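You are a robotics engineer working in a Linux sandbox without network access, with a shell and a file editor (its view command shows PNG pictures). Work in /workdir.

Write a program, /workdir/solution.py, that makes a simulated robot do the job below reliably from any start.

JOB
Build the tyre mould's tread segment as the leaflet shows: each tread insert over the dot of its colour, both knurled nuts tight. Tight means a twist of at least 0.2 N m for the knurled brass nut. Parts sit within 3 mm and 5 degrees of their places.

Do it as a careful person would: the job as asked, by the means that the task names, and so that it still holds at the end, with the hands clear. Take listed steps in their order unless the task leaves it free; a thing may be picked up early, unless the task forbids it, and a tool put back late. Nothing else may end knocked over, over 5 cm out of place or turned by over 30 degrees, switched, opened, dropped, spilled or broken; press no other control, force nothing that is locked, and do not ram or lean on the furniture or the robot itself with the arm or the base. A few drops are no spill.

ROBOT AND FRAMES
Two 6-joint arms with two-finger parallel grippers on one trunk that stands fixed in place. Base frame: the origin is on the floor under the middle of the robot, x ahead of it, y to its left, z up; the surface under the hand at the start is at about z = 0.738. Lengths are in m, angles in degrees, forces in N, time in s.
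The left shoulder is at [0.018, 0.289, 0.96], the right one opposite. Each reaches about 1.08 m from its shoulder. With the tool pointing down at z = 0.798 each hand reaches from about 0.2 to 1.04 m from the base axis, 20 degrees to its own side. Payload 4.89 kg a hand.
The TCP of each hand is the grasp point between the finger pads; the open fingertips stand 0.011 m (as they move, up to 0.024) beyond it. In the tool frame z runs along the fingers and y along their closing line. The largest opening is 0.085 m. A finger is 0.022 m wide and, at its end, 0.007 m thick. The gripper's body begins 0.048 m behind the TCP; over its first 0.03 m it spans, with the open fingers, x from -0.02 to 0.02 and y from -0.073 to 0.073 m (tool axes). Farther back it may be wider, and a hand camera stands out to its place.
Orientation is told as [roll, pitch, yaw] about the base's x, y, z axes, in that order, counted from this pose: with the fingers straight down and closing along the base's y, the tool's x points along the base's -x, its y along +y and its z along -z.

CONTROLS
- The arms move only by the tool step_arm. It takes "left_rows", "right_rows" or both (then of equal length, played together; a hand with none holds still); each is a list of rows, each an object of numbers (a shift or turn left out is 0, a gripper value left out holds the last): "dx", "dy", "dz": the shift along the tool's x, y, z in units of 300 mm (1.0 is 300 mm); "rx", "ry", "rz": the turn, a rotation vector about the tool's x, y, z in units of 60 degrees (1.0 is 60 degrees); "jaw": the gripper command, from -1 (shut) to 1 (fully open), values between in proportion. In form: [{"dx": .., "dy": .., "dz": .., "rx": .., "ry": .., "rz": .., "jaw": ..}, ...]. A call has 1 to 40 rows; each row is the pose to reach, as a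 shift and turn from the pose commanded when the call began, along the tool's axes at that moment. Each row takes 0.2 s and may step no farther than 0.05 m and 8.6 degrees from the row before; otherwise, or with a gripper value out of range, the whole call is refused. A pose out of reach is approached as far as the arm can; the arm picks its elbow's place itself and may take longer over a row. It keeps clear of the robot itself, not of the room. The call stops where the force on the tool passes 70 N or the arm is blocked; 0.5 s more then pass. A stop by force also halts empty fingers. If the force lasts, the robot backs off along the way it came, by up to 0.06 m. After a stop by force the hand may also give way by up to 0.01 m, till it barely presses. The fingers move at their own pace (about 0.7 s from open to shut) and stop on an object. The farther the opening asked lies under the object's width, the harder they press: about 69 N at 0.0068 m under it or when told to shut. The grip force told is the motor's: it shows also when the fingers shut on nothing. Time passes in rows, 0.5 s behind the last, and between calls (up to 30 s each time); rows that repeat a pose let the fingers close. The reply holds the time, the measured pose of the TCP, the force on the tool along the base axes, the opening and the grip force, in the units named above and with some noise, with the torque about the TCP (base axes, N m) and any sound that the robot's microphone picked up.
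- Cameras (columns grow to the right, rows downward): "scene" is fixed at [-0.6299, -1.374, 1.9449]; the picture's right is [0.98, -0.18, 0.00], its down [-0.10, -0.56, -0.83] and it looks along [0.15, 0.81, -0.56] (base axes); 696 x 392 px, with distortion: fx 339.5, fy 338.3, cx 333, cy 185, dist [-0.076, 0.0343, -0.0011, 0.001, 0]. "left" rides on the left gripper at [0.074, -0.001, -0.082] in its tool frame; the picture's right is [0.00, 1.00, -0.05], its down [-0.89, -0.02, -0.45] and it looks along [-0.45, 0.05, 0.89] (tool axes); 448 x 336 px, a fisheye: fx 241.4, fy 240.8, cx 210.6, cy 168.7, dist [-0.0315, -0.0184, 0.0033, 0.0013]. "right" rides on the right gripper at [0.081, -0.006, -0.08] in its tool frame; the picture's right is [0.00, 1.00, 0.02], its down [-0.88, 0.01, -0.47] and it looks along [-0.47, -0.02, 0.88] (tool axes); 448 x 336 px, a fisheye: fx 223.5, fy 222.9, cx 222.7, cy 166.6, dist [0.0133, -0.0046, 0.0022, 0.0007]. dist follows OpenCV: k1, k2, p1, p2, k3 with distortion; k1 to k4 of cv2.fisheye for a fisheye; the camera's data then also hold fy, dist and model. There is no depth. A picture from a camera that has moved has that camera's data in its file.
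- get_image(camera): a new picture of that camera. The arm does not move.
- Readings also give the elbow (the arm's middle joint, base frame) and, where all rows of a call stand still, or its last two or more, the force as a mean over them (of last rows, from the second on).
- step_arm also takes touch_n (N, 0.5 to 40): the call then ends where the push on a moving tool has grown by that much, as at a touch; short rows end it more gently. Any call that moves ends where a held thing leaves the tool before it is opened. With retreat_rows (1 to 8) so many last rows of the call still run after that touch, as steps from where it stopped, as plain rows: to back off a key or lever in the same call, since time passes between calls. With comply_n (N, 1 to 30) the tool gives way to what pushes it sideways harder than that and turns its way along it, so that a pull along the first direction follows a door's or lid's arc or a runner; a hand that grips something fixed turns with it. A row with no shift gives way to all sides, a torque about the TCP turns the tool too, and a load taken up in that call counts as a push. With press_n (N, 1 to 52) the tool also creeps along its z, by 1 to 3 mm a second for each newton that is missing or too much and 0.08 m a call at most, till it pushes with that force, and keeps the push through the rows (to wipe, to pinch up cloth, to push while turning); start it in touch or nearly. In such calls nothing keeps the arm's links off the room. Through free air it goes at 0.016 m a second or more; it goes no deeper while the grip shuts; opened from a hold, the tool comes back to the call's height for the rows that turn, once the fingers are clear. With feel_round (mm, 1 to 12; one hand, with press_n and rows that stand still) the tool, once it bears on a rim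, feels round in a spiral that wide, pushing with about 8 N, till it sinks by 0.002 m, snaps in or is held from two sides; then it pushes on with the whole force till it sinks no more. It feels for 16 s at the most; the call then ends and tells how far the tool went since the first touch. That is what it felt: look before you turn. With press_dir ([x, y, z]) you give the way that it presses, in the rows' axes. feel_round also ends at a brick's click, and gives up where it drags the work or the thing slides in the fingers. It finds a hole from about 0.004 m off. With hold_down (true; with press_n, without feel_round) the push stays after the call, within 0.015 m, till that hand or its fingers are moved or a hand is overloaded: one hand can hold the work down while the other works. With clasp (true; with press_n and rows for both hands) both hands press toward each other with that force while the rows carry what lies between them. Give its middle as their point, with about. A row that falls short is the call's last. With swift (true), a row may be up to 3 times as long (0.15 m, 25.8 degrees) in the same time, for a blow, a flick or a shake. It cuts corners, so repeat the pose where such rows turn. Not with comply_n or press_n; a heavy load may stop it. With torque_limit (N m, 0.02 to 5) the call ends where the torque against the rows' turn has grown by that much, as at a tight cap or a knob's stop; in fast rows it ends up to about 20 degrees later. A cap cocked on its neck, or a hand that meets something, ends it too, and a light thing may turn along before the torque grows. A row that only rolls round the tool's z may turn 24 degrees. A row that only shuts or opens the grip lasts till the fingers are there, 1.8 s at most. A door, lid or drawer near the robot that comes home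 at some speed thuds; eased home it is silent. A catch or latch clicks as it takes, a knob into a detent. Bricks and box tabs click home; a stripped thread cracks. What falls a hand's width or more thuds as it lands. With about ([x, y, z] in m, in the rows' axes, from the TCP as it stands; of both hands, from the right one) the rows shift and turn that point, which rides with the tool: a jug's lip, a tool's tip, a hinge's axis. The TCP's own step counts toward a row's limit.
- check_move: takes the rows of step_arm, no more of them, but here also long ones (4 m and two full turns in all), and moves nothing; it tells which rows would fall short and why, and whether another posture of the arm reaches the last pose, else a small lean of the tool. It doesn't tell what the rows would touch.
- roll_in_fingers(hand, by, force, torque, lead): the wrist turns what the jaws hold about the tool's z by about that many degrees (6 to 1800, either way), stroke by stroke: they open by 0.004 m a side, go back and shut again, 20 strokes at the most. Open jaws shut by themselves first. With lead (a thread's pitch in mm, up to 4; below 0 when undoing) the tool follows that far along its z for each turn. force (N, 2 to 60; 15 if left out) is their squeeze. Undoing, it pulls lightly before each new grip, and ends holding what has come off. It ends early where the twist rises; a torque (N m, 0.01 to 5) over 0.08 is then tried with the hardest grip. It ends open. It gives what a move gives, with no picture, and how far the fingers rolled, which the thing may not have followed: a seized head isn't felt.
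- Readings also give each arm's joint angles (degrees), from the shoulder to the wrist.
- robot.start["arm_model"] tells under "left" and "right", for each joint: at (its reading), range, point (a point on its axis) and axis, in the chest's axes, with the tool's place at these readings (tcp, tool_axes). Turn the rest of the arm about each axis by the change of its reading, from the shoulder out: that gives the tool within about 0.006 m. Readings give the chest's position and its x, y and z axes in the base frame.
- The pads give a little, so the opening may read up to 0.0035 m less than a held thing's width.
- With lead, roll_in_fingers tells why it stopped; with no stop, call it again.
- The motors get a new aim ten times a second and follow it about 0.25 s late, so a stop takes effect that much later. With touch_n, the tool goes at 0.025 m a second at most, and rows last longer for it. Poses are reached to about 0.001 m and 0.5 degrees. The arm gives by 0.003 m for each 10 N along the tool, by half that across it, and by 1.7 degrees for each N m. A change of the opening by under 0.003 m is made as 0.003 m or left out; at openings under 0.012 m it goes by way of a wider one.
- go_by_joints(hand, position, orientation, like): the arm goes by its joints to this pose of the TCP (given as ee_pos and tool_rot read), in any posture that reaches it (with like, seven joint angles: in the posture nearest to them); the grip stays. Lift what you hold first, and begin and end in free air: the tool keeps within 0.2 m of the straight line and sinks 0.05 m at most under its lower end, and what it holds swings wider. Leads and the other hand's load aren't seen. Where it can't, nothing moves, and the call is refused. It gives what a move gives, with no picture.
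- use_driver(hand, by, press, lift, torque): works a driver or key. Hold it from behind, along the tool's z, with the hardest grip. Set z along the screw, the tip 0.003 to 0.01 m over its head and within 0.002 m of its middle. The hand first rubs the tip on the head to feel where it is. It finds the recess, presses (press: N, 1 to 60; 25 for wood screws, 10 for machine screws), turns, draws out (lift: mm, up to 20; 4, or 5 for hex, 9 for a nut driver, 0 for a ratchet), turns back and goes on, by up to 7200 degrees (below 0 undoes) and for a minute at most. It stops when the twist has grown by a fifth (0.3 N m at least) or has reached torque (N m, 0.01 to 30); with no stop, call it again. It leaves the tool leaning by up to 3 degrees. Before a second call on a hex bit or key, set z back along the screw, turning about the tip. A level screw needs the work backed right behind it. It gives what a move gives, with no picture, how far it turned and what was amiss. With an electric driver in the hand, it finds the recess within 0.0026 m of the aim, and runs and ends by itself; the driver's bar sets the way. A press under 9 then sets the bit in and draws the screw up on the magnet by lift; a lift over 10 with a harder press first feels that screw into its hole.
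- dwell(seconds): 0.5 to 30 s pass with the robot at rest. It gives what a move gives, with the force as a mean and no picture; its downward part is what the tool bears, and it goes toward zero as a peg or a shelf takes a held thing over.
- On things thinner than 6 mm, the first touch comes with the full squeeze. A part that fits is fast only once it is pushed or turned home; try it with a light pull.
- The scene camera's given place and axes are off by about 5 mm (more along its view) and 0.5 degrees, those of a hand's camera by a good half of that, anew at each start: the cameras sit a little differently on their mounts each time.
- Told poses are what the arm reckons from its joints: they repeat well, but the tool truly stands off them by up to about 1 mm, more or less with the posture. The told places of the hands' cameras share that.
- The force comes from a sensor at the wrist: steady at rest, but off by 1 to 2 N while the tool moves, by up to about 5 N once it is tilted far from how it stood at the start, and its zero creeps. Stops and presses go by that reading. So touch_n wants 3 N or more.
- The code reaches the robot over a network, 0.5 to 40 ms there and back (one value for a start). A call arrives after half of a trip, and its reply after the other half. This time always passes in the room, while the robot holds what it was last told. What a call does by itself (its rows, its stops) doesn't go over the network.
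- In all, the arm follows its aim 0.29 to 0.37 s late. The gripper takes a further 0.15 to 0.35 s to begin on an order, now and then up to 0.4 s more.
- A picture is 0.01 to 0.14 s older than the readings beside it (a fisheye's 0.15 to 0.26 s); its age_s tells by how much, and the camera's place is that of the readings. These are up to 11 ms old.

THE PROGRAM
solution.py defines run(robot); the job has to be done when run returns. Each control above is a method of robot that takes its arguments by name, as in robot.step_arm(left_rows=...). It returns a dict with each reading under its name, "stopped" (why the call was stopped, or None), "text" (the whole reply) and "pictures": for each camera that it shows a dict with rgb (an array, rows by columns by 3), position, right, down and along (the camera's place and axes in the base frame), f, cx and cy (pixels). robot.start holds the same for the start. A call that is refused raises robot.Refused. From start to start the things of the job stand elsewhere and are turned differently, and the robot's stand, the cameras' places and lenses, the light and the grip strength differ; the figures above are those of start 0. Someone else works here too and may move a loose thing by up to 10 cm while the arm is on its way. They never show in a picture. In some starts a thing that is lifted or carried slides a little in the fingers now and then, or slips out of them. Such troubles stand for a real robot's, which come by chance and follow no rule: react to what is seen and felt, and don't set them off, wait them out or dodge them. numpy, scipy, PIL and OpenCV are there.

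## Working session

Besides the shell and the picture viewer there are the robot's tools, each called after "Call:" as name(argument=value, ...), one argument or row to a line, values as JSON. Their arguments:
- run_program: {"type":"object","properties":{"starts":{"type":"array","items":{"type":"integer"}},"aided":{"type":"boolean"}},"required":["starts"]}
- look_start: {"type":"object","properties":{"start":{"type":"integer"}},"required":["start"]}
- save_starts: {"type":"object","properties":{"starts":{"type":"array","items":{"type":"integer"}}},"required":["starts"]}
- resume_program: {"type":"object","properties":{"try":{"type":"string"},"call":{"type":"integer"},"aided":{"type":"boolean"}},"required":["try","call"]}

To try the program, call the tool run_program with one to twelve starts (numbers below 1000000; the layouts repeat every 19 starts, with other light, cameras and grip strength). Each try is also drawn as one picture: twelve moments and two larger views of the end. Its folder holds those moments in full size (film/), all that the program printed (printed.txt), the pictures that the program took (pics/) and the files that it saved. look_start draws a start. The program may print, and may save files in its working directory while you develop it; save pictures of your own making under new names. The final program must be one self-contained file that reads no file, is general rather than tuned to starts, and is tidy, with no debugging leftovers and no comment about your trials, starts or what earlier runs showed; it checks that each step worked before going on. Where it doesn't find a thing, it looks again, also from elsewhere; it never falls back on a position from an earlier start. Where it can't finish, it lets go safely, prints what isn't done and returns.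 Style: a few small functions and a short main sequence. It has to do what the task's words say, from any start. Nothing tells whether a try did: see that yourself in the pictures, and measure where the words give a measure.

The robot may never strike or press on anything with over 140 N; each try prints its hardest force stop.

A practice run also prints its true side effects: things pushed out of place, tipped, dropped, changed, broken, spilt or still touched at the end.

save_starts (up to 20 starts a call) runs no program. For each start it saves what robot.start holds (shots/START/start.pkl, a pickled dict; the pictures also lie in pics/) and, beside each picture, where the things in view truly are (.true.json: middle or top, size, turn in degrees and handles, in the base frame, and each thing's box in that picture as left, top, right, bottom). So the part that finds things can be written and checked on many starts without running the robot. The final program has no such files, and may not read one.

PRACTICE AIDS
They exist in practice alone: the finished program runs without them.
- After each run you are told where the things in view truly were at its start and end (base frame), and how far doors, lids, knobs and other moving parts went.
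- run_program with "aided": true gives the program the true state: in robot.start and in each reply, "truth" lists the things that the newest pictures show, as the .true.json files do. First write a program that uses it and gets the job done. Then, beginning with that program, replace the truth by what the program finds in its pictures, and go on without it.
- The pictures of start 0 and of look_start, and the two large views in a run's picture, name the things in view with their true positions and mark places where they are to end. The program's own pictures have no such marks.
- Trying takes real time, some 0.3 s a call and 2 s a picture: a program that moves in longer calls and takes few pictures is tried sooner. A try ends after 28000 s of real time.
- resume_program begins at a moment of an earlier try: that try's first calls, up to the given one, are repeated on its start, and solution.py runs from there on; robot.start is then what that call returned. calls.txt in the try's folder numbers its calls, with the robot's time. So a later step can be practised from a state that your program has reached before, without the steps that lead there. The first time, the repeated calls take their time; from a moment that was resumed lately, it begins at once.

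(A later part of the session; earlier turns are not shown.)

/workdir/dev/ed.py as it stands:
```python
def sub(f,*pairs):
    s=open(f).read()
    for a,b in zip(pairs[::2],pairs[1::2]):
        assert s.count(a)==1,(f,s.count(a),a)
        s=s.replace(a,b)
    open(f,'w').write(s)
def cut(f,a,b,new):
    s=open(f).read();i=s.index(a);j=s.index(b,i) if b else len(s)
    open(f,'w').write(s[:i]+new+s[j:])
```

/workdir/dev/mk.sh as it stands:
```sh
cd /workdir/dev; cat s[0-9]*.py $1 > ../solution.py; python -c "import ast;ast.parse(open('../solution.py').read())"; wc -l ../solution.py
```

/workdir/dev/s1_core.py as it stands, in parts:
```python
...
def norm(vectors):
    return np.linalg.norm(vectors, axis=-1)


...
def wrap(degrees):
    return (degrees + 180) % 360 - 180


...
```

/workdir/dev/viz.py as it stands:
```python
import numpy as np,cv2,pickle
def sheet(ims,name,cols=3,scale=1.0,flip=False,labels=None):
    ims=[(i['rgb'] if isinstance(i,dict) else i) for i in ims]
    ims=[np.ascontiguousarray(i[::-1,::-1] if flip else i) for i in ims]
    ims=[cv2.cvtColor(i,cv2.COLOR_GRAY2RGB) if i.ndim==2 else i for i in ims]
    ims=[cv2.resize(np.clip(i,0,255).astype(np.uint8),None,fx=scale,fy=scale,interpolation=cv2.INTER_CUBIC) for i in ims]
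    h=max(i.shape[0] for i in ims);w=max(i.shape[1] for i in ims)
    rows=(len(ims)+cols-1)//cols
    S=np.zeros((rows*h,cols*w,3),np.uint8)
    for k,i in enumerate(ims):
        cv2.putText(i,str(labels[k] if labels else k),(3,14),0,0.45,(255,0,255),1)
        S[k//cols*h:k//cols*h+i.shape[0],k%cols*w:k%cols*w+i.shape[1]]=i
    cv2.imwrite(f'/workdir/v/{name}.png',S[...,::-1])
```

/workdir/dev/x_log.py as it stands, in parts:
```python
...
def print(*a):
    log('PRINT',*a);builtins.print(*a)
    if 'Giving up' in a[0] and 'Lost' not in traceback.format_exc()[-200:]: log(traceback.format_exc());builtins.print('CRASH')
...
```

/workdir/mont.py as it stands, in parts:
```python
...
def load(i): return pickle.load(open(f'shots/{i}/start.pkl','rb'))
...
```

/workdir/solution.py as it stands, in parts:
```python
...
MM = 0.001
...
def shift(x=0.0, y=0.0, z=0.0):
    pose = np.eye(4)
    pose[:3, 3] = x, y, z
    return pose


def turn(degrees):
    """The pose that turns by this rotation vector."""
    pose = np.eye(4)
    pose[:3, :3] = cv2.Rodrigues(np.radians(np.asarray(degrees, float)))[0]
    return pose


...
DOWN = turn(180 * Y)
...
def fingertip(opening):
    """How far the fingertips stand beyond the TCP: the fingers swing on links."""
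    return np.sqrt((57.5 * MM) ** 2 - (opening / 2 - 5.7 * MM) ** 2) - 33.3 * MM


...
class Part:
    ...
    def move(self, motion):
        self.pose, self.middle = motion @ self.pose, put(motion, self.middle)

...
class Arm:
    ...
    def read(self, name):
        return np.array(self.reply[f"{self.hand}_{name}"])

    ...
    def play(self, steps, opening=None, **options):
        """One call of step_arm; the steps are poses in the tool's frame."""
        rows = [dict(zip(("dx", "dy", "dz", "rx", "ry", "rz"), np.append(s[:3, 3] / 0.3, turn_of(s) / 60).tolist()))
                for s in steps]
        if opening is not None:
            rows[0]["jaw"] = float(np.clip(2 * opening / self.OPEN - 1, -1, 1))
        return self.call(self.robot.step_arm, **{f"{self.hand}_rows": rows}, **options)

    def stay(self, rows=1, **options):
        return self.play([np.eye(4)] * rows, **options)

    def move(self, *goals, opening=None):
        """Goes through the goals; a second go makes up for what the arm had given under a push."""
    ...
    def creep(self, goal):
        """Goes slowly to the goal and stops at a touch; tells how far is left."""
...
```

View /tmp/last.png

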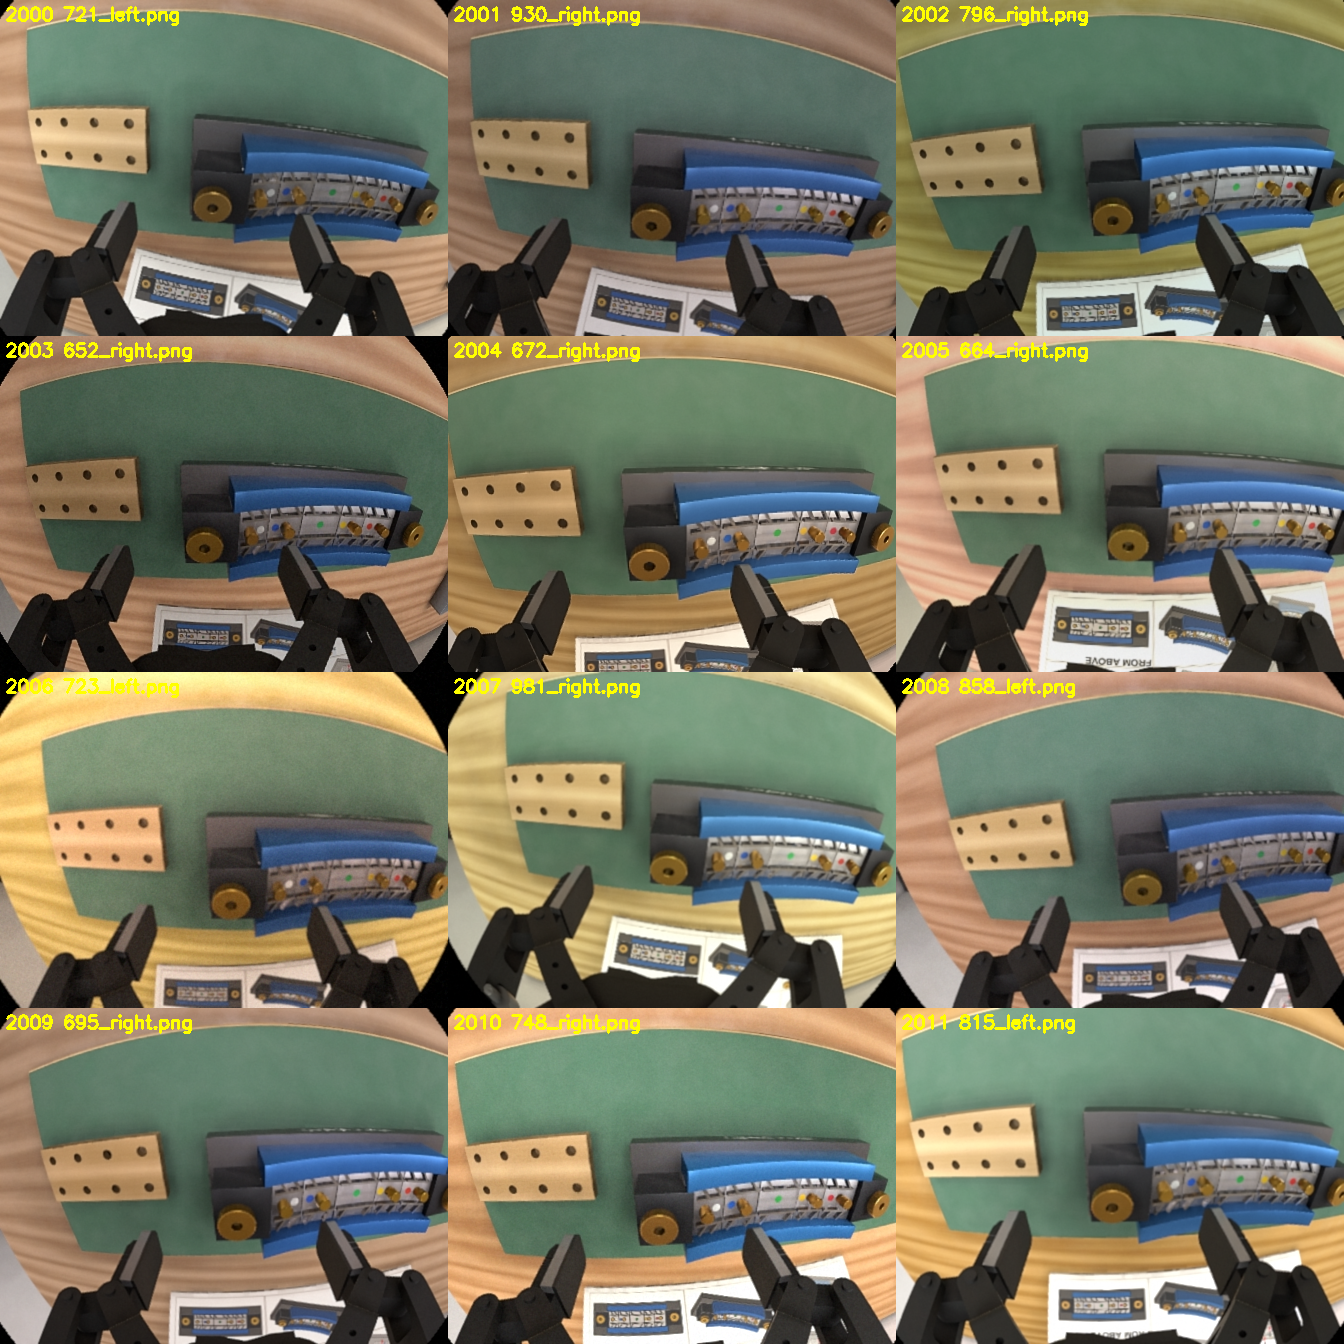

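```bash
cd /workdir/runs/018_start2007/pics; python - <<'EOF'
import glob, os, json, cv2, numpy as np
ps = sorted(glob.glob('*.png'), key=lambda p: int(p.split('_')[0]))
for p in ps[-48:]:
    j = json.load(open(p[:-4] + '.json')); print(p, j['position'], j['right'])
EOF
cat /workdir/dev/x_log.py; cat /workdir/dev/ld.py
```

```text
814_right.png [0.566, -0.1815, 0.9191] [0.1022, 0.9927, -0.063]
816_right.png [0.6535, -0.1119, 0.9187] [0.0927, 0.9943, -0.0538]
822_right.png [0.6084, -0.0531, 0.9675] [0.9937, -0.0974, -0.0556]
827_right.png [0.6098, -0.0531, 0.9289] [0.9929, -0.1056, -0.0555]
833_right.png [0.5473, -0.2069, 0.9397] [0.098, 0.9937, -0.054]
835_right.png [0.4875, -0.1089, 0.9397] [0.1078, 0.9924, -0.0581]
837_right.png [0.5763, -0.0383, 0.9394] [0.0988, 0.9934, -0.0583]
839_right.png [0.3715, -0.3823, 0.9045] [0.0985, 0.9934, -0.0592]
841_right.png [0.3112, -0.2851, 0.9048] [0.0983, 0.9937, -0.0536]
843_right.png [0.4004, -0.2142, 0.9045] [0.1067, 0.9929, -0.0532]
849_right.png [0.55, 0.0847, 0.9584] [-0.1581, 0.986, -0.0526]
857_right.png [0.5851, 0.0155, 0.9682] [0.0989, 0.9933, -0.0595]
859_right.png [0.5261, 0.1113, 0.9701] [0.0984, 0.9938, -0.0514]
861_right.png [0.6153, 0.1831, 0.9684] [0.1071, 0.9925, -0.0589]
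870_left.png [0.5901, 0.0163, 0.963] [0.184, 0.9829, 0.003]
872_left.png [0.5309, 0.1135, 0.9631] [0.1836, 0.983, 0.0024]
874_left.png [0.6195, 0.1839, 0.9628] [0.1836, 0.983, 0.0028]
877_left.png [0.5975, 0.0104, 0.965] [0.1748, 0.9846, -0.0011]
879_left.png [0.5359, 0.1075, 0.9629] [0.1836, 0.9829, 0.0076]
881_left.png [0.6248, 0.1773, 0.9628] [0.1834, 0.983, 0.0073]
889_left.png [0.5957, 0.0107, 0.9632] [0.1841, 0.9829, 0.0031]
891_left.png [0.5356, 0.1072, 0.9629] [0.184, 0.9829, 0.0082]
893_left.png [0.6243, 0.1778, 0.9624] [0.1839, 0.9829, 0.0081]
896_right.png [0.3993, -0.0893, 0.9058] [0.0962, 0.9938, -0.055]
898_right.png [0.3414, 0.0068, 0.9046] [0.1063, 0.9929, -0.0544]
900_right.png [0.4304, 0.0779, 0.9049] [0.098, 0.9934, -0.0595]
911_left.png [0.5127, 0.1652, 0.9004] [0.1841, 0.9829, 0.0054]
913_left.png [0.4527, 0.2618, 0.8986] [0.1842, 0.9828, 0.0072]
915_left.png [0.5416, 0.3331, 0.8985] [0.1846, 0.9828, 0.0069]
921_left.png [0.5254, -0.1035, 0.9509] [0.4434, 0.8963, 0.0039]
929_left.png [0.5511, -0.2151, 0.962] [0.1791, 0.9838, 0.0031]
931_left.png [0.4932, -0.1176, 0.9639] [0.1878, 0.9822, 0.0033]
933_left.png [0.5811, -0.0476, 0.963] [0.1823, 0.9832, 0.009]
943_right.png [0.5466, -0.2156, 0.9683] [0.1025, 0.9932, -0.0546]
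945_right.png [0.4879, -0.1193, 0.968] [0.1027, 0.9933, -0.0542]
947_right.png [0.5764, -0.0474, 0.9683] [0.1021, 0.9931, -0.0588]
950_right.png [0.5505, -0.2207, 0.9683] [0.0998, 0.9935, -0.0532]
952_right.png [0.4917, -0.1233, 0.9691] [0.1005, 0.993, -0.0612]
954_right.png [0.5793, -0.053, 0.9677] [0.1011, 0.9933, -0.0559]
961_right.png [0.5508, -0.2211, 0.9681] [0.0959, 0.9939, -0.056]
963_right.png [0.4915, -0.1228, 0.9684] [0.1051, 0.9929, -0.0557]
965_right.png [0.5794, -0.0524, 0.9683] [0.0979, 0.9935, -0.0589]
969_right.png [0.5532, -0.2263, 0.9706] [0.0975, 0.9938, -0.0527]
971_right.png [0.4936, -0.1313, 0.9681] [0.0989, 0.9936, -0.0543]
973_right.png [0.583, -0.0597, 0.9684] [0.0998, 0.9932, -0.0594]
979_right.png [0.5535, -0.2271, 0.9685] [0.1013, 0.9932, -0.0574]
981_right.png [0.495, -0.1305, 0.968] [0.1013, 0.9932, -0.0569]
983_right.png [0.5823, -0.0596, 0.9687] [0.1007, 0.9933, -0.0567]


# ---- dev logging
import pickle,time,traceback,builtins
np.set_printoptions(precision=1,suppress=True,linewidth=200)
LOG=open('log.txt','w');STREAM=open('S.pkl','wb');ST=dict(n=0,t=0,truth=[],views=0,arms=None)
def log(*a): builtins.print(f"[{ST['n']} {ST['t']:.0f}s]",*a,file=LOG,flush=True)
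def print(*a):
    log('PRINT',*a);builtins.print(*a)
    if 'Giving up' in a[0] and 'Lost' not in traceback.format_exc()[-200:]: log(traceback.format_exc());builtins.print('CRASH')
def six(T): return np.append(T[:3,3]*1000,turn_of(T)).round(1)
def kind_(t):
    n=t['name'].split()[-1]
    return t['name'].split('-')[0] if n=='insert' else n
def dump(**k): pickle.dump(k,STREAM);STREAM.flush()
def pp(p): return (p.kind,p.pose,p.scale,p.score)
def state(b): return dict(base=b.base,scale=b.scale,fixed=[pp(p) for p in b.fixed],placed=[pp(p) for p in b.placed],loose=[pp(p) for p in b.loose],tried=[pp(p) for p in b.tried])
def vs_truth(p,axes=np.eye(3)):
    T=[t for t in ST['truth'] if kind_(t)==p.kind]
    if not T: return 'T:none'
    t=min(T,key=lambda t:norm(t['centre']-p.middle));pts=p.points;c=p.middle
    return f"T:{(t['centre']-c)@axes*1000} y{wrap(t['yaw']-heading(p.pose[:,0])) if p.shape.width else 0:.0f} t{t.get('tilt')}/{np.degrees(np.arccos(p.pose[2,2]*.999999)):.0f}"
class Proxy:
    def __init__(s,r): s.r=r;s.start=r.start;s.Refused=r.Refused
    def __getattr__(s,name):
        def call(**k):
            rep=getattr(s.r,name)(**k);ST['n']+=1;ST['t']=rep.get('time_s',ST['t'])
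            if rep.get('truth'): ST['truth']=rep['truth']
            st=rep.get('stopped')
            if ST['t']>3200 and not ST.get('cut'): ST['cut']=1;raise SystemError('too long')
            if st and not any(w in st for w in('as much as was asked','it sank','torque asked')): log('  STOP',name,st[:250])
            snd=[l for l in rep.get('text','').split('\n') if 'sound' in l.lower() or 'heard' in l.lower()]
            if snd: log('  SOUND',snd)
            dump(ev='call',name=name,n=ST['n'],args=k,rep={a:b for a,b in rep.items() if a not in('pictures',)})
            return rep
        return call
def wrap_(owner,name,after=None,before=None):
    f=owner[name] if isinstance(owner,dict) else getattr(owner,name)
    def g(*a,**k):
        c=before(*a,**k) if before else None
        r=f(*a,**k)
        if after: after(r,c,*a,**k)
        return r
    owner.__setitem__(name,g) if isinstance(owner,dict) else setattr(owner,name,g)
G_=globals()
def on_view(v,c,arm,*a):
    v.id=ST['views'];ST['views']+=1
    d={k:v.__dict__[k] for k in ('focal','centre','lens','told','tool','opening','pose','id')};d['rgb']=v.rgb.astype(np.uint8)
    dump(ev='view',v=dict(d,hand=arm.hand,truth=ST['truth'],n=ST['n']))
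wrap_(Arm,'view',on_view)
def on_bench(b,c,arms):
    ST['arms']=arms;log('bench',six(b.base),round(b.scale,4),[six(a.mount) for a in arms],six(inv(b.base)@arms[1].frame@b.base),'leaflet',six(inv(b.base)@b.fixed[-1].pose))
wrap_(G_,'find_bench',on_bench)
def on_parts(r,c,b,views,missing):
    log('survey',f'{time.process_time()-c:.0f}s','leaflet',six(inv(b.base)@b.fixed[-1].pose),' '.join(f'{p.kind}{p.score*100:.0f}'+'L'*bool(p.pose[2,2]<.7) for p in b.loose))
def pre_parts(b,views,missing):
    dump(ev='survey',views=[v.id for v in views],missing=missing,state=state(b),n=ST['n']);return time.process_time()
wrap_(Bench,'find_parts',on_parts,pre_parts)
wrap_(Bench,'revise',lambda p,c,b,g,views,m:log('revise',g.kind,f'{g.score:.2f}','->',p.kind,f'{p.score:.2f}',len(views),'at',put(inv(b.base),p.middle)*1000,vs_truth(p)),
      lambda b,g,views,m:dump(ev='revise',guess=pp(g),views=[v.id for v in views],missing=m,state=state(b),n=ST['n']))
def desc(g):
    t=g.part.pose@g.hold
    return f'{g.arm.hand[0]}{g.cost:.0f}w{g.width*1000:.1f}l{np.degrees(np.arccos(-t[2,2]*.99999)):.0f}'
wrap_(G_,'choose_way',lambda w,c,arms,p,goal:log('== way',p.kind,desc(w.take),desc(w.give),'direct' if w.goal is goal else 'RELOCATE'))
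def on_stay(r,c,arm,rows=1,**o):
    if 'opening' in o:
        if arm.read('finger_force')>10 or o['opening']<c[1]: log(f"  shut {o['opening']*1000:.1f} -> {arm.opening*1000:.1f} F{arm.read('finger_force')}",arm.read('ft_force'),six(inv(c[0])@arm.pose))
    else: log('  press',o.get('press_n'),o.get('feel_round',''),six(inv(ST['goal'])@arm.pose),arm.read('ft_force'),(r or '')[:200])
wrap_(Arm,'stay',on_stay,lambda arm,*a,**k:(arm.pose,arm.opening))
def on_creep(r,c,arm,goal,*a,**k):
    ST['goal']=goal
    if r>1.5*MM: log('  creep',six(inv(goal)@arm.pose),arm.read('ft_force'))
wrap_(Arm,'creep',on_creep)
def on_hold(r,c,arm):
    was=c.at(arm.pose@c.pose);seen=arm.held.at(arm.pose@arm.held.pose)
    dump(ev='hold',view=ST['views']-1,part=pp(was),n=ST['n'],state=state(arm.bench))
    log('  hold',('SLID',(seen.middle-was.middle)@arm.pose[:3,:3]*1000,turn_of(inv(arm.pose)@seen.pose@inv(c.pose))) if arm.held is not c else '',f'w{arm.opening*1000:.1f}',vs_truth(was,arm.pose[:3,:3]))
wrap_(G_,'check_hold',on_hold,lambda arm:arm.held)
def pre_confirm(arms,goal): dump(ev='confirm',first=ST['views'],part=pp(goal),n=ST['n'],state=state(arms[0].bench))
wrap_(G_,'inspect',lambda r,c,arms,goal:log('  inspect',goal.kind,six(inv(goal.pose)@r.pose) if r else 'ABSENT',f'{r.score:.2f}' if r else '',vs_truth(goal,goal.pose[:3,:3])),pre_confirm)
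wrap_(G_,'push_home',lambda r,c,arms,goal:log('  pushed',goal.kind,r and round(r*1000,1)))
wrap_(Bench,'find_fallen',lambda r,c,b,views,k:log('fallen',k,f'{time.process_time()-c[0]:.0f}s',[(round(p.score,2),put(inv(b.base),p.middle)*1000,vs_truth(p)) for p in b.loose[c[1]:]]),lambda b,v,k:(time.process_time(),len(b.loose)))
wrap_(Bench,'follow',lambda r,c,b,v:b.mould[0].pose is not c and log('  FOLLOW',six(inv(b.base)@b.mould[0].pose)[[0,1,5]]),lambda b,v:b.mould[0].pose)
run_=run
def run(robot):
    try: run_(Proxy(robot))
    except Exception: log(traceback.format_exc());builtins.print('CRASH')
    log('end',f'cpu {time.process_time():.0f}')
import sys,time,pickle,glob;sys.path.insert(0,'/workdir/dev')
import os
for f in sorted(glob.glob('/workdir/dev/s[0-9]*.py')): exec(compile(open(f).read(),f,'exec'))
from viz import sheet
np.set_printoptions(precision=2,suppress=True,linewidth=170)
def unpack_view(d):
    v=View.__new__(View);v.__dict__.update(d);v.rgb=v.rgb.astype(np.float32);return v
def loadrun(name):
    D=pickle.load(open(f'/workdir/runs/{name}/P.pkl','rb'));D['V']=[unpack_view(d) for d in D['P']];return D
def data(i):
    D=pickle.load(open(f'/workdir/dev/data/{i}.pkl','rb'));D['V']=[unpack_view(d) for d in D.pop('P')];return D
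def kind(t):
    n=t['name'].split()[-1]
    return t['name'].split('-')[0] if n=='insert' else n
def crop(v,c,half,size=110):
    d=unit(np.array(c)-v.pose[:3,3]);T=shift(*c);x=unit(np.cross(v.pose[:3,1],d));T[:3,0]=-x;T[:3,1]=-np.cross(d,x)
    return sample(v.rgb,v.project(plane(T,half,half,2*half/size)))
def true_part(t,k):
    kd=kind(t);sh=SHAPES[kd]
    return Part(kd,shift(*t['centre'])@turn(t['yaw']*Z)@shift(*-sh.middle*k*MM),k)
def over(v,parts,half,size=300,c=None,others=(),draw=True):
    c=parts[0].middle if c is None else np.array(c)
    d=unit(c-v.pose[:3,3]);T=shift(*c);x=unit(np.cross(v.pose[:3,1],d));T[:3,0]=-x;T[:3,1]=-np.cross(d,x);T[:3,2]=d
    uv=v.project(plane(T,half,half,2*half/size)).astype(np.float32)
    im=np.clip(cv2.remap(v.rgb,uv,None,cv2.INTER_CUBIC),0,255).astype(np.uint8)
    for p in parts if draw else ():
        P,_=p.outline(v,[p,*others])
        if not len(P): continue
        ok=sample(v.clear,v.project(P))>.5
        r=(P-v.pose[:3,3])@T[:3,:3];q=r[:,:2]/r[:,2:]*norm(c-v.pose[:3,3])/(2*half/size)+size/2
        for a,o in zip(q,ok):
            if abs(a).max()<2000: cv2.circle(im,tuple(np.round(a).astype(int)),1 if size>200 else 0,(255,0,0) if o else (0,0,255),-1)
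    return im
def mosaic(V,b,parts=(),st=.0017,z=-20):
    T=b.base@shift(0.015,0.03,z*MM);G=plane(T,.52,.3,st)
    im=np.dstack([overlay(V,[v.rgb[...,c] for v in V],G) for c in range(3)]).clip(0,255).astype(np.uint8)[::-1].copy()
    for p in parts:
        q=put(inv(T),p.points)[:,:2]/st*[1,-1]+[im.shape[1]/2,im.shape[0]/2]
        cv2.polylines(im,[cv2.convexHull(q.astype(np.int32))],True,(255,0,0));cv2.putText(im,f'{p.kind[:3]}{p.score*100:.0f}',tuple(q.max(0).astype(int)),0,.33,(0,0,0))
    return im
def stream(name):
    f=open(f'/workdir/runs/{name}/S.pkl','rb');E=[]
    try:
        while 1: E.append(pickle.load(f))
    except (EOFError,pickle.UnpicklingError): pass
    return E,[unpack_view(e['v']) for e in E if e['ev']=='view']
def upart(t):
    p=Part(*t[:3]);p.score=t[3];return p
def ubench(s):
    b=Bench(s['base'],s['scale']);b.fixed,b.placed,b.loose=([upart(t) for t in s[k]] for k in('fixed','placed','loose'));b.mould=[b.fixed[0]]+b.fixed[2:4];return b
```

```bash
cd /workdir/runs/018_start2007/pics; python - <<'EOF'
import cv2, numpy as np
names = ['931_left', '945_right', '952_right', '963_right', '971_right', '981_right']
t = []
for n in names:
    im = cv2.imread(n + '.png'); cv2.putText(im, n, (5, 20), 0, 0.6, (0, 0, 255), 2); t.append(im)
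cv2.imwrite('/tmp/a.png', np.vstack([np.hstack(t[:3]), np.hstack(t[3:])]))
EOF
```

```text
(no output)
```

View /tmp/a.png

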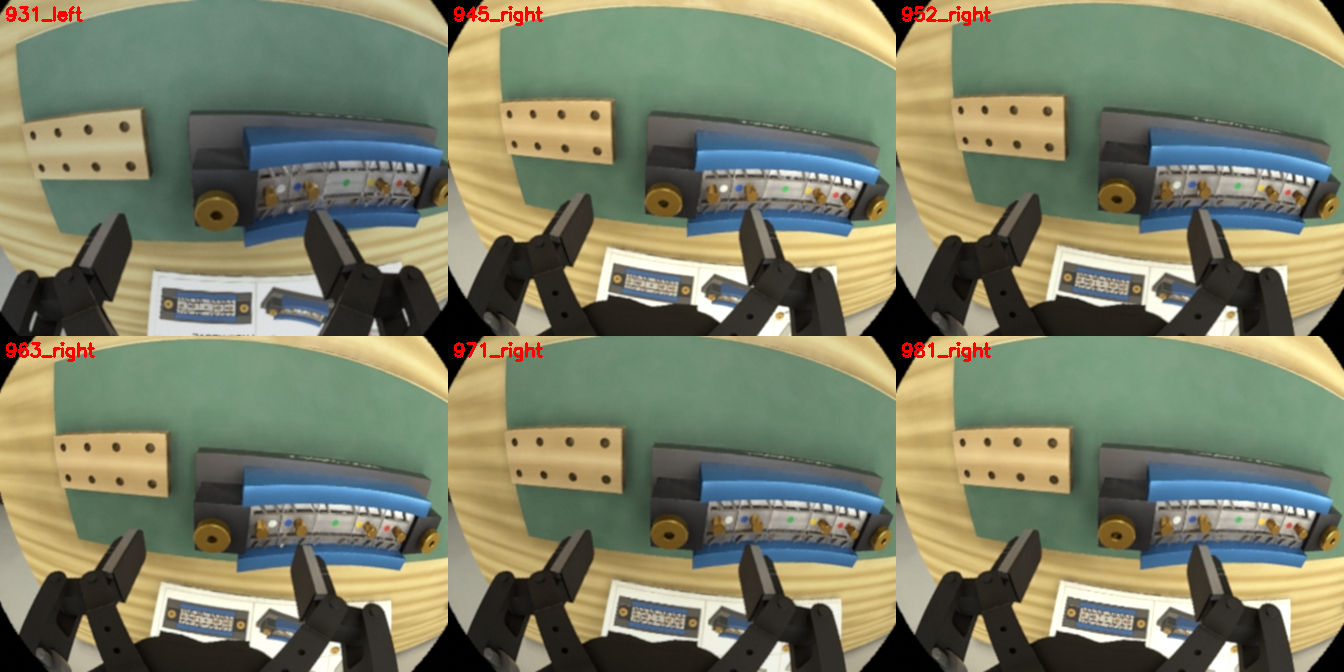

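```bash
cd /workdir/dev; cp ../solution.py final_018.py; md5sum final_018.py ../runs/018_start2007/solution.py; cat > x_probe.py <<'EOF'


# ---- dev probe: twist on the finished nuts
NUTS = {1994: [[0.637, 0.077, 0.816], [0.6, -0.152, 0.816]], 1601: [[0.481, 0.131, 0.828], [0.471, -0.097, 0.828]],
        1421: [[0.675, 0.088, 0.831], [0.681, -0.152, 0.831]]}
def run(robot):
    np.set_printoptions(precision=3, suppress=True, linewidth=200)
    nuts = NUTS[min(NUTS, key=lambda t: abs(t - robot.start["time_s"]))]
    for hand, nut in zip(("left", "right"), nuts):
        arm = Arm(robot, hand)
        tool = shift(*nut) @ shift(z=fingertip(0.028) - 3 * MM) @ DOWN
        arm.move(shift(z=0.15) @ tool, shift(z=0.03) @ tool, opening=0.04)
        arm.creep(tool)
        arm.stay(3)
        zero, fzero = arm.read("moment")[2], arm.read("ft_force")
        arm.stay(opening=0.018)
        arm.stay(3)
        print(hand, "gripped", arm.opening, "force", arm.read("ft_force") - fzero, "twist", round(arm.read("moment")[2] - zero, 3))
        yaw0 = arm.read("tool_rot")[2]
        for name, sign, count in (("tighten", 1, 12), ("undo", -1, 22)):
            out = []
            for i in range(count):
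                arm.play([turn(sign * 0.7 * Z)] * 3)
                twist = arm.read("moment")[2] - zero
                out.append(f"{arm.read('tool_rot')[2] - yaw0:.1f}:{twist:.2f}")
                if sign > 0 and abs(twist) > 0.2:
                    break
            print(" ", name, "deg:Nm", *out, "force", arm.read("ft_force") - fzero)
        arm.stay(opening=0.045)
        arm.move(shift(z=0.15) @ tool, arm.home)
EOF
bash mk.sh x_probe.py; tail -1 ../runs/018_start2007/calls.txt; tail -1 ../runs/018_start2010/calls.txt; tail -1 ../runs/018_start2003/calls.txt
```

```text
9d280571b8059a0496c14014d413baf6  final_018.py
9d280571b8059a0496c14014d413baf6  ../runs/018_start2007/solution.py
1351 ../solution.py
922 1994.4 s step_arm
693 1600.7 s step_arm
599 1421.3 s step_arm
```

Call:
resume_program(
  try="018_start2007",
  call=922,
)

```text
start 2007: the program ran to its end; ended at 2098 s after 64 calls; force stops 0; side effects: none; picture: runs/019_start2007/film.png
truly, at the start (base frame, m): red-dot tread insert middle [0.763, 0.328, 0.758], turned 113.0 degrees; brass stud pin middle [0.387, -0.099, 0.747], turned -103.0 degrees; yellow-dot tread insert middle [0.528, 0.268, 0.759], turned -177.0 degrees; brass stud pin middle [0.708, -0.342, 0.747], turned -66.0 degrees; green-dot tread insert middle [0.715, 0.241, 0.758], turned 3.0 degrees; blue-dot tread insert middle [0.636, 0.291, 0.76], turned 51.0 degrees; brass stud pin middle [0.398, -0.034, 0.747], turned -15.0 degrees; white-dot tread insert middle [0.595, 0.195, 0.763], turned 64.0 degrees; brass stud pin middle [0.593, -0.312, 0.758], turned -99.0 degrees; steel dowel middle [0.672, -0.117, 0.759], turned 39.0 degrees; steel dowel middle [0.688, -0.074, 0.759], turned -154.0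 degrees; steel dowel middle [0.461, -0.235, 0.759], turned 73.0 degrees; steel dowel middle [0.447, -0.091, 0.759], turned 1.0 degrees; blue shoulder plate middle [0.508, 0.1, 0.769], turned 79.0 degrees; black end clamp middle [0.672, -0.202, 0.766], turned -27.0 degrees; blue shoulder plate middle [0.469, -0.117, 0.769], turned 71.0 degrees
truly, at the end (base frame, m): red-dot tread insert middle [0.63, 0.035, 0.784], turned -99.0 degrees; brass stud pin middle [0.607, -0.112, 0.798], turned -52.0 degrees; yellow-dot tread insert middle [0.624, 0.0, 0.781], turned -99.0 degrees; brass stud pin middle [0.625, -0.001, 0.79], turned 15.0 degrees; green-dot tread insert middle [0.619, -0.038, 0.779], turned -99.0 degrees; blue-dot tread insert middle [0.612, -0.077, 0.781], turned -99.0 degrees; brass stud pin middle [0.612, -0.077, 0.79], turned 36.0 degrees; white-dot tread insert middle [0.607, -0.112, 0.784], turned -99.0 degrees; brass stud pin middle [0.63, 0.035, 0.797], turned -18.0 degrees; steel dowel middle [0.593, 0.025, 0.768], turned 45.0 degrees; steel dowel middle [0.644, -0.1, 0.768], turned -178.0 degrees; steel dowel middle [0.663, 0.014, 0.768], turned 93.0 degrees; steel dowel middle [0.575, -0.089, 0.768], turned -8.0 degrees; blue shoulder plate middle [0.584, -0.032, 0.79], turned 81.0 degrees; black end clamp middle [0.601, -0.146, 0.787], turned -99.0 degrees; blue shoulder plate middle [0.653, -0.043, 0.79], turned 81.0 degrees
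left gripped 0.0276 force [-1.5 -4.6  1. ] twist -0.01
  tighten deg:Nm -0.5:0.18 -1.0:0.71 force [0.3 0.3 0.6]
  undo deg:Nm -0.9:-0.05 -0.4:0.58 0.3:0.66 1.1:-0.02 2.0:0.65 2.9:-0.04 3.4:0.58 3.9:-0.15 4.5:0.56 4.9:0.45 5.4:-0.18 5.9:-0.45 6.5:-0.43 7.1:-0.44 7.6:-0.01 8.4:-0.17 8.9:-0.39 9.8:-0.72 10.2:-0.74 11.1:-0.69 11.9:-0.68 12.3:-0.51 force [ 3.5 -1.4  0.2]
right gripped 0.0265 force [-3.8 -2.8  2.4] twist -0.36
  tighten deg:Nm -0.4:0.22 force [-3.   1.2  0.8]
  undo deg:Nm -0.1:0.26 0.3:-0.25 1.1:0.04 1.8:-0.37 2.7:-0.36 3.2:-0.35 4.1:0.09 4.6:0.11 5.6:-0.16 6.1:-0.24 6.7:-0.30 7.7:-0.26 8.3:-0.10 8.9:0.16 9.9:-0.17 10.5:-0.11 11.0:0.12 11.8:0.17 12.6:0.17 13.1:-0.30 14.0:-0.27 14.6:0.07 force [ 0.5  0.9 -1. ]
```

```bash
cd /workdir/dev; ls -d ../runs/016* | head -3; python - <<'EOF'
from ld import *
import glob, os
for name in sorted(glob.glob('/workdir/runs/016*'))[:2]:
    f = open(name + '/S.pkl', 'rb')
    try:
        while 1:
            e = pickle.load(f)
            if e['ev'] == 'call' and e['name'] == 'roll_in_fingers':
                h = e['args']['hand']; r = e['rep']
                print(os.path.basename(name), e['n'], e['args'], r['stopped'], r[h + '_moment'], [k for k in r if not k.startswith(('left', 'right'))])
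                last = r
    except EOFError: pass
print(last['text'])
EOF
cat > x_probe.py <<'EOF'


# ---- dev probe: twist on the finished nuts
NUTS = {1994: [[0.637, 0.077, 0.816], [0.6, -0.152, 0.816]], 1601: [[0.481, 0.131, 0.828], [0.471, -0.097, 0.828]],
        1421: [[0.675, 0.088, 0.831], [0.681, -0.152, 0.831]]}
def run(robot):
    np.set_printoptions(precision=2, suppress=True, linewidth=200)
    nuts = NUTS[min(NUTS, key=lambda t: abs(t - robot.start["time_s"]))]
    for hand, nut in zip(("left", "right"), nuts):
        arm = Arm(robot, hand)
        def truth():
            T = [t for t in robot.get_image(camera=hand)["truth"] if t["name"].endswith("nut")]
            t = min(T, key=lambda t: norm(np.subtract(t["centre"], nut)))
            return t["yaw"], t["centre"]
        def twists(n=4):
            out = []
            for _ in range(n):
                arm.stay(1)
                out.append(arm.read("moment")[2])
            return np.array(out)
        tool = shift(*nut) @ shift(z=fingertip(0.028) - 3 * MM) @ DOWN
        arm.move(shift(z=0.15) @ tool, shift(z=0.03) @ tool, opening=0.04)
        arm.creep(tool)
        zero, fzero = twists().mean(), arm.read("ft_force")
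        print(hand, "free", twists() - zero, truth())
        arm.stay(opening=0.0255)
        print(hand, "gripped", arm.opening, arm.read("finger_force"), arm.read("ft_force") - fzero, twists() - zero, truth())
        yaw0 = arm.read("tool_rot")[2]
        for step in [-1.5] * 4 + [-4] * 4 + [-8] * 4 + [8] * 3 + [4] * 10:
            arm.play([turn(step * s * Z) for s in (0.25, 0.5, 0.75, 1)])
            first = arm.read("moment")[2] - zero
            print(f"  {arm.read('tool_rot')[2] - yaw0:.1f} nut {truth()[0]} {first:.2f}", twists(3) - zero, (arm.read("ft_force") - fzero).round(1))
        arm.stay(opening=0.045)
        arm.move(shift(z=0.15) @ tool, arm.home)
EOF
bash mk.sh x_probe.py
```

```text
../runs/016_start100
../runs/016_start101
../runs/016_start102
016_start100 889 {'hand': 'left', 'by': 600, 'lead': 1.25, 'torque': 0.4} None [0.02, -0.05, 0.0] ['stopped', 'text', 'time_s', 'chest position', 'chest axes', 'fingers rolled', 'strokes', 'truth']
016_start100 899 {'hand': 'left', 'by': 1800, 'lead': 1.25, 'torque': 0.4} None [0.07, -0.05, 0.01] ['stopped', 'text', 'time_s', 'chest position', 'chest axes', 'fingers rolled', 'strokes', 'truth']
016_start100 900 {'hand': 'left', 'by': 1800, 'lead': 1.25, 'torque': 0.4} the twist at the wrist rose to the torque asked for [-0.02, 0.03, 0.02] ['stopped', 'text', 'time_s', 'chest position', 'chest axes', 'fingers rolled', 'strokes', 'truth']
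016_start100 924 {'hand': 'right', 'by': 600, 'lead': 1.25, 'torque': 0.4} None [0.02, 0.04, 0.01] ['stopped', 'text', 'time_s', 'chest position', 'chest axes', 'fingers rolled', 'strokes', 'truth']
016_start100 937 {'hand': 'left', 'by': 1800, 'lead': 1.25, 'torque': 0.4} None [-0.07, 0.07, 0.0] ['stopped', 'text', 'time_s', 'chest position', 'chest axes', 'fingers rolled', 'strokes', 'truth']
016_start100 938 {'hand': 'left', 'by': 1800, 'lead': 1.25, 'torque': 0.4} the twist at the wrist rose to the torque asked for [0.02, 0.02, 0.0] ['stopped', 'text', 'time_s', 'chest position', 'chest axes', 'fingers rolled', 'strokes', 'truth']
016_start101 581 {'hand': 'right', 'by': 600, 'lead': 1.25, 'torque': 0.4} None [0.1, 0.05, 0.0] ['stopped', 'text', 'time_s', 'chest position', 'chest axes', 'fingers rolled', 'strokes', 'truth']
016_start101 593 {'hand': 'left', 'by': 1800, 'lead': 1.25, 'torque': 0.4} None [-0.12, -0.03, 0.02] ['stopped', 'text', 'time_s', 'chest position', 'chest axes', 'fingers rolled', 'strokes', 'truth']
016_start101 594 {'hand': 'left', 'by': 1800, 'lead': 1.25, 'torque': 0.4} the twist at the wrist rose to the torque asked for [-0.07, -0.05, 0.0] ['stopped', 'text', 'time_s', 'chest position', 'chest axes', 'fingers rolled', 'strokes', 'truth']
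016_start101 620 {'hand': 'right', 'by': 600, 'lead': 1.25, 'torque': 0.4} None [0.09, 0.05, 0.02] ['stopped', 'text', 'time_s', 'chest position', 'chest axes', 'fingers rolled', 'strokes', 'truth']
016_start101 630 {'hand': 'right', 'by': 1800, 'lead': 1.25, 'torque': 0.4} None [0.14, 0.06, 0.0] ['stopped', 'text', 'time_s', 'chest position', 'chest axes', 'fingers rolled', 'strokes', 'truth']
016_start101 631 {'hand': 'right', 'by': 1800, 'lead': 1.25, 'torque': 0.4} the twist at the wrist rose to the torque asked for [0.16, 0.06, 0.01] ['stopped', 'text', 'time_s', 'chest position', 'chest axes', 'fingers rolled', 'strokes', 'truth']
time_s: 1415.3
left_ee_pos: [0.3495, 0.5999, 0.9984]
left_tool_rot: [-0.2, -0.1, 0.0]
left_ft_force: [0.0, 1.0, 0.0]
left_mean force: [-0.08, 0.85, 0.0]
left_moment: [-0.15, 0.01, 0.0]
left_opening: 0.0849
left_finger_force: 0.2
left_joint angles: [-55.2, -22.4, 0.0, 129.0, 106.5, 89.8, -55.2]
left_elbow: [-0.0268, 0.2828, 1.3531]
right_ee_pos: [0.5744, -0.0975, 0.8436]
right_tool_rot: [0.4, -0.3, -59.4]
right_ft_force: [0.3, -1.1, 0.2]
right_mean force: [0.36, -0.75, 0.41]
right_moment: [0.16, 0.06, 0.01]
right_opening: 0.0431
right_finger_force: 0.1
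right_joint angles: [19.4, 26.9, 0.0, 103.6, 130.9, 90.2, 78.8]
right_elbow: [0.239, -0.3499, 1.339]
chest position: [0.0, 0.0001, 0.9599]
chest axes: [[1.0, 0.0, 0.0], [0.0, 1.0, 0.0], [0.0, 0.0, 1.0]]
fingers rolled: 307.0
strokes: 4
stopped: the twist at the wrist rose to the torque asked for
1355 ../solution.py
```

Call:
resume_program(
  try="018_start2007",
  call=922,
  aided=true,
)

```text
start 2007: the program ran to its end; ended at 2258 s after 289 calls; force stops 0; side effects: none; picture: runs/020_start2007/film.png
truly, at the start (base frame, m): red-dot tread insert middle [0.763, 0.328, 0.758], turned 113.0 degrees; brass stud pin middle [0.387, -0.099, 0.747], turned -103.0 degrees; yellow-dot tread insert middle [0.528, 0.268, 0.759], turned -177.0 degrees; brass stud pin middle [0.708, -0.342, 0.747], turned -66.0 degrees; green-dot tread insert middle [0.715, 0.241, 0.758], turned 3.0 degrees; blue-dot tread insert middle [0.636, 0.291, 0.76], turned 51.0 degrees; brass stud pin middle [0.398, -0.034, 0.747], turned -15.0 degrees; white-dot tread insert middle [0.595, 0.195, 0.763], turned 64.0 degrees; brass stud pin middle [0.593, -0.312, 0.758], turned -99.0 degrees; steel dowel middle [0.672, -0.117, 0.759], turned 39.0 degrees; steel dowel middle [0.688, -0.074, 0.759], turned -154.0 degrees; steel dowel middle [0.461, -0.235, 0.759], turned 73.0 degrees; steel dowel middle [0.447, -0.091, 0.759], turned 1.0 degrees; blue shoulder plate middle [0.508, 0.1, 0.769], turned 79.0 degrees; black end clamp middle [0.672, -0.202, 0.766], turned -27.0 degrees; blue shoulder plate middle [0.469, -0.117, 0.769], turned 71.0 degrees
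truly, at the end (base frame, m): red-dot tread insert middle [0.63, 0.035, 0.784], turned -99.0 degrees; brass stud pin middle [0.607, -0.112, 0.798], turned -52.0 degrees; yellow-dot tread insert middle [0.624, 0.0, 0.781], turned -99.0 degrees; brass stud pin middle [0.625, -0.001, 0.79], turned 15.0 degrees; green-dot tread insert middle [0.619, -0.038, 0.779], turned -99.0 degrees; blue-dot tread insert middle [0.612, -0.077, 0.781], turned -99.0 degrees; brass stud pin middle [0.612, -0.077, 0.79], turned 36.0 degrees; white-dot tread insert middle [0.606, -0.112, 0.784], turned -99.0 degrees; brass stud pin middle [0.63, 0.035, 0.797], turned -18.0 degrees; blue shoulder plate middle [0.584, -0.032, 0.79], turned 81.0 degrees; black end clamp middle [0.601, -0.146, 0.787], turned -99.0 degrees; blue shoulder plate middle [0.653, -0.043, 0.79], turned 81.0 degrees; black end clamp middle [0.635, 0.072, 0.787], turned 80.0 degrees; knurled brass nut middle [0.637, 0.077, 0.816], turned 33.0 degrees; knurled brass nut middle [0.6, -0.152, 0.816], turned -17.0 degrees
-1.7  0.9  1.9]
  37.1 nut 35.0 -0.38 [-0.2  -0.02 -0.04] [ 1.9 -1.3  0.6]
  45.4 nut 36.0 -0.27 [-0.14 -0.14 -0.04] [ 2.3 -1.1  0.1]
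  53.6 nut 36.0 -0.08 [-0.05  0.01  0.09] [0.9 0.1 0.2]
  46.1 nut 35.0 0.41 [0.21 0.16 0.16] [-0.1  0.4  0. ]
  38.7 nut 35.0 0.47 [0.33 0.19 0.25] [-0.1  1.  -0.3]
  30.4 nut 35.0 0.37 [0.29 0.03 0.06] [ 0.4  0.2 -0.6]
  26.3 nut 34.0 0.29 [0.1  0.06 0.01] [ 0.2  0.2 -0.2]
  22.4 nut 34.0 0.18 [0.13 0.07 0.07] [-0.3  0.2 -0.6]
  17.8 nut 34.0 0.11 [0.03 0.03 0.02] [ 0.7  0.  -0.3]
  13.9 nut 34.0 0.05 [-0.02 -0.04 -0.09] [ 0.2  0.1 -0.2]
  10.5 nut 34.0 0.29 [0.14 0.04 0.29] [3.1 1.1 0. ]
  6.3 nut 34.0 0.30 [0.18 0.23 0.22] [0.7 0.9 0.1]
  2.5 nut 34.0 0.47 [0.26 0.3  0.1 ] [ 0.8 -1.4 -0.2]
  -1.2 nut 33.0 0.44 [0.18 0.19 0.3 ] [ 0.7  0.9 -0.3]
  -5.2 nut 33.0 0.45 [0.37 0.15 0.05] [ 0.7 -1.8 -0.2]
  -9.4 nut 33.0 0.39 [0.17 0.19 0.09] [-0.5  0.4  0.1]
right free [ 0.   -0.01  0.    0.  ] (-23.0, [0.6, -0.152, 0.816])
right gripped 0.0265 9.6 [ 0.7  3.2 -0.7] [-0.02 -0.01 -0.03 -0.02] (-23.0, [0.6, -0.152, 0.816])
  1.2 nut -22.0 -0.21 [-0.19 -0.12 -0.04] [ 1.2  4.  -0.6]
  2.6 nut -22.0 -0.29 [-0.12 -0.09 -0.04] [ 1.2  1.  -0.3]
  4.0 nut -21.0 -0.22 [-0.1  -0.09 -0.07] [ 0.8  1.5 -0.4]
  5.5 nut -20.0 -0.23 [-0.27 -0.12 -0.16] [ 0.5  0.3 -0.2]
  9.5 nut -17.0 -0.19 [-0.15 -0.06 -0.1 ] [0.7 0.  0.2]
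  13.9 nut -12.0 -0.18 [-0.07 -0.04 -0.04] [ 0.5  0.5 -0.3]
  17.7 nut -9.0 -0.35 [-0.15 -0.16 -0.16] [ 1.1  0.  -0.2]
  21.6 nut -5.0 -0.17 [-0.09 -0.09 -0.12] [ 1.2  0.9 -0.2]
  29.8 nut 4.0 -0.07 [-0.06 -0.07 -0.02] [ 0.6  0.7 -0.8]
  38.1 nut 12.0 -0.03 [-0.01 -0.01 -0.01] [ 0.4  0.7 -0.2]
  46.1 nut 20.0 -0.03 [-0.03 -0.03 -0.03] [ 0.7  0.6 -0.7]
  54.1 nut 28.0 -0.02 [-0.01 -0.03 -0.03] [ 0.4 -0.2 -0.5]
  46.2 nut 20.0 -0.02 [-0.01 -0.02 -0.03] [ 0.8  0.2 -0.7]
  38.1 nut 12.0 -0.02 [-0.02 -0.03 -0.02] [0.7 0.3 0. ]
  30.3 nut 7.0 0.04 [-0.06 -0.04 -0.06] [ 1.1  0.  -0.7]
  26.2 nut 3.0 0.03 [-0.07  0.07 -0.1 ] [ 2.3 -0.6 -0.5]
  22.5 nut 0.0 0.12 [-0.1  -0.16 -0.09] [ 1.1 -0.5 -0.8]
  18.5 nut -4.0 0.07 [ 0.14 -0.1  -0.1 ] [ 1.4 -0.1 -0.3]
  14.7 nut -7.0 0.30 [0.04 0.16 0.14] [0.5 0.4 0. ]
  10.9 nut -11.0 0.36 [0.34 0.1  0.07] [ 0.2 -0.5  0.7]
  7.0 nut -14.0 0.55 [0.27 0.28 0.16] [-0.1 -0.1 -1.3]
  3.0 nut -15.0 0.53 [0.34 0.12 0.28] [ 1.2  0.6 -0.4]
  -0.8 nut -16.0 0.48 [ 0.16  0.15 -0.04] [-0.6 -0.7  1.3]
  -4.8 nut -16.0 0.49 [0.22 0.1  0.17] [ 0.2  0.6 -0.6]
  -9.0 nut -17.0 0.54 [0.33 0.07 0.28] [2.1 1.1 0.5]
```

```bash
cd /workdir/dev; head -14 ../runs/020_start2007/printed.txt; python - <<'EOF'
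from ed import *
cut('x_probe.py', '        print(hand, "free"', '        arm.stay(opening=0.045)', '''        left_at = truth()[0]
        arm.stay(opening=0.0255)
        print(hand, "left at", left_at, "grip", arm.opening, arm.read("finger_force"), twists() - zero)
        out = []
        for step in [2] * 10:
            arm.play([turn(step * s * Z) for s in (0.25, 0.5, 0.75, 1)])
            first = arm.read("moment")[2] - zero
            out.append(f"{wrap(left_at - truth()[0]):.0f}:{first:.2f}")
        print("  nut turned on:Nm", *out)
''')
EOF
bash mk.sh x_probe.py; python - <<'EOF'
from ed import *
sub('/workdir/dev/x_probe.py', "        1421:", "        1380: [[0.587, 0.107, 0.817], [0.615, -0.119, 0.817]], 1427: [[0.547, 0.19, 0.822], [0.576, -0.041, 0.822]],\n        1467: [[0.579, -0.003, 0.827], [0.5636, -0.2385, 0.827]],\n        1421:")
EOF
bash mk.sh x_probe.py; for s in 2003 2004 2005 2009; do tail -1 ../runs/018_start$s/calls.txt; done
```

```text
left free [0. 0. 0. 0.] (31.0, [0.637, 0.077, 0.816])
left gripped 0.0276 16.5 [ 0.3 -1.9  0.4] [0.06 0.09 0.06 0.01] (31.0, [0.637, 0.077, 0.816])
  0.9 nut 31.0 -0.11 [-0.08 -0.04  0.02] [-0.3 -0.3  0.4]
  2.3 nut 31.0 -0.07 [-0.03 -0.05  0.  ] [0.2 0.1 0.2]
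  3.9 nut 31.0 -0.08 [-0.02  0.01 -0.02] [-0.2 -0.5  0.4]
  5.9 nut 31.0 0.04 [0.14 0.19 0.15] [-0.4  0.5  1. ]
  9.1 nut 31.0 -0.39 [-0.23 -0.15 -0.18] [-1.1  0.3  0.9]
  12.8 nut 32.0 -0.40 [-0.22 -0.25 -0.32] [ 1.8 -0.9  0. ]
  17.0 nut 33.0 -0.42 [-0.21 -0.16 -0.14] [ 0.7 -0.5  1.1]
  20.8 nut 33.0 -0.50 [-0.26 -0.2  -0.23] [ 1.7 -0.8  0.2]
  28.9 nut 34.0 -0.52 [-0.28 -0.27 -0.06] [-1.7  0.9  1.9]
  37.1 nut 35.0 -0.38 [-0.2  -0.02 -0.04] [ 1.9 -1.3  0.6]
  45.4 nut 36.0 -0.27 [-0.14 -0.14 -0.04] [ 2.3 -1.1  0.1]
  53.6 nut 36.0 -0.08 [-0.05  0.01  0.09] [0.9 0.1 0.2]
1356 ../solution.py
1358 ../solution.py
599 1421.3 s step_arm
620 1467.3 s step_arm
613 1379.7 s step_arm
642 1426.7 s step_arm
```

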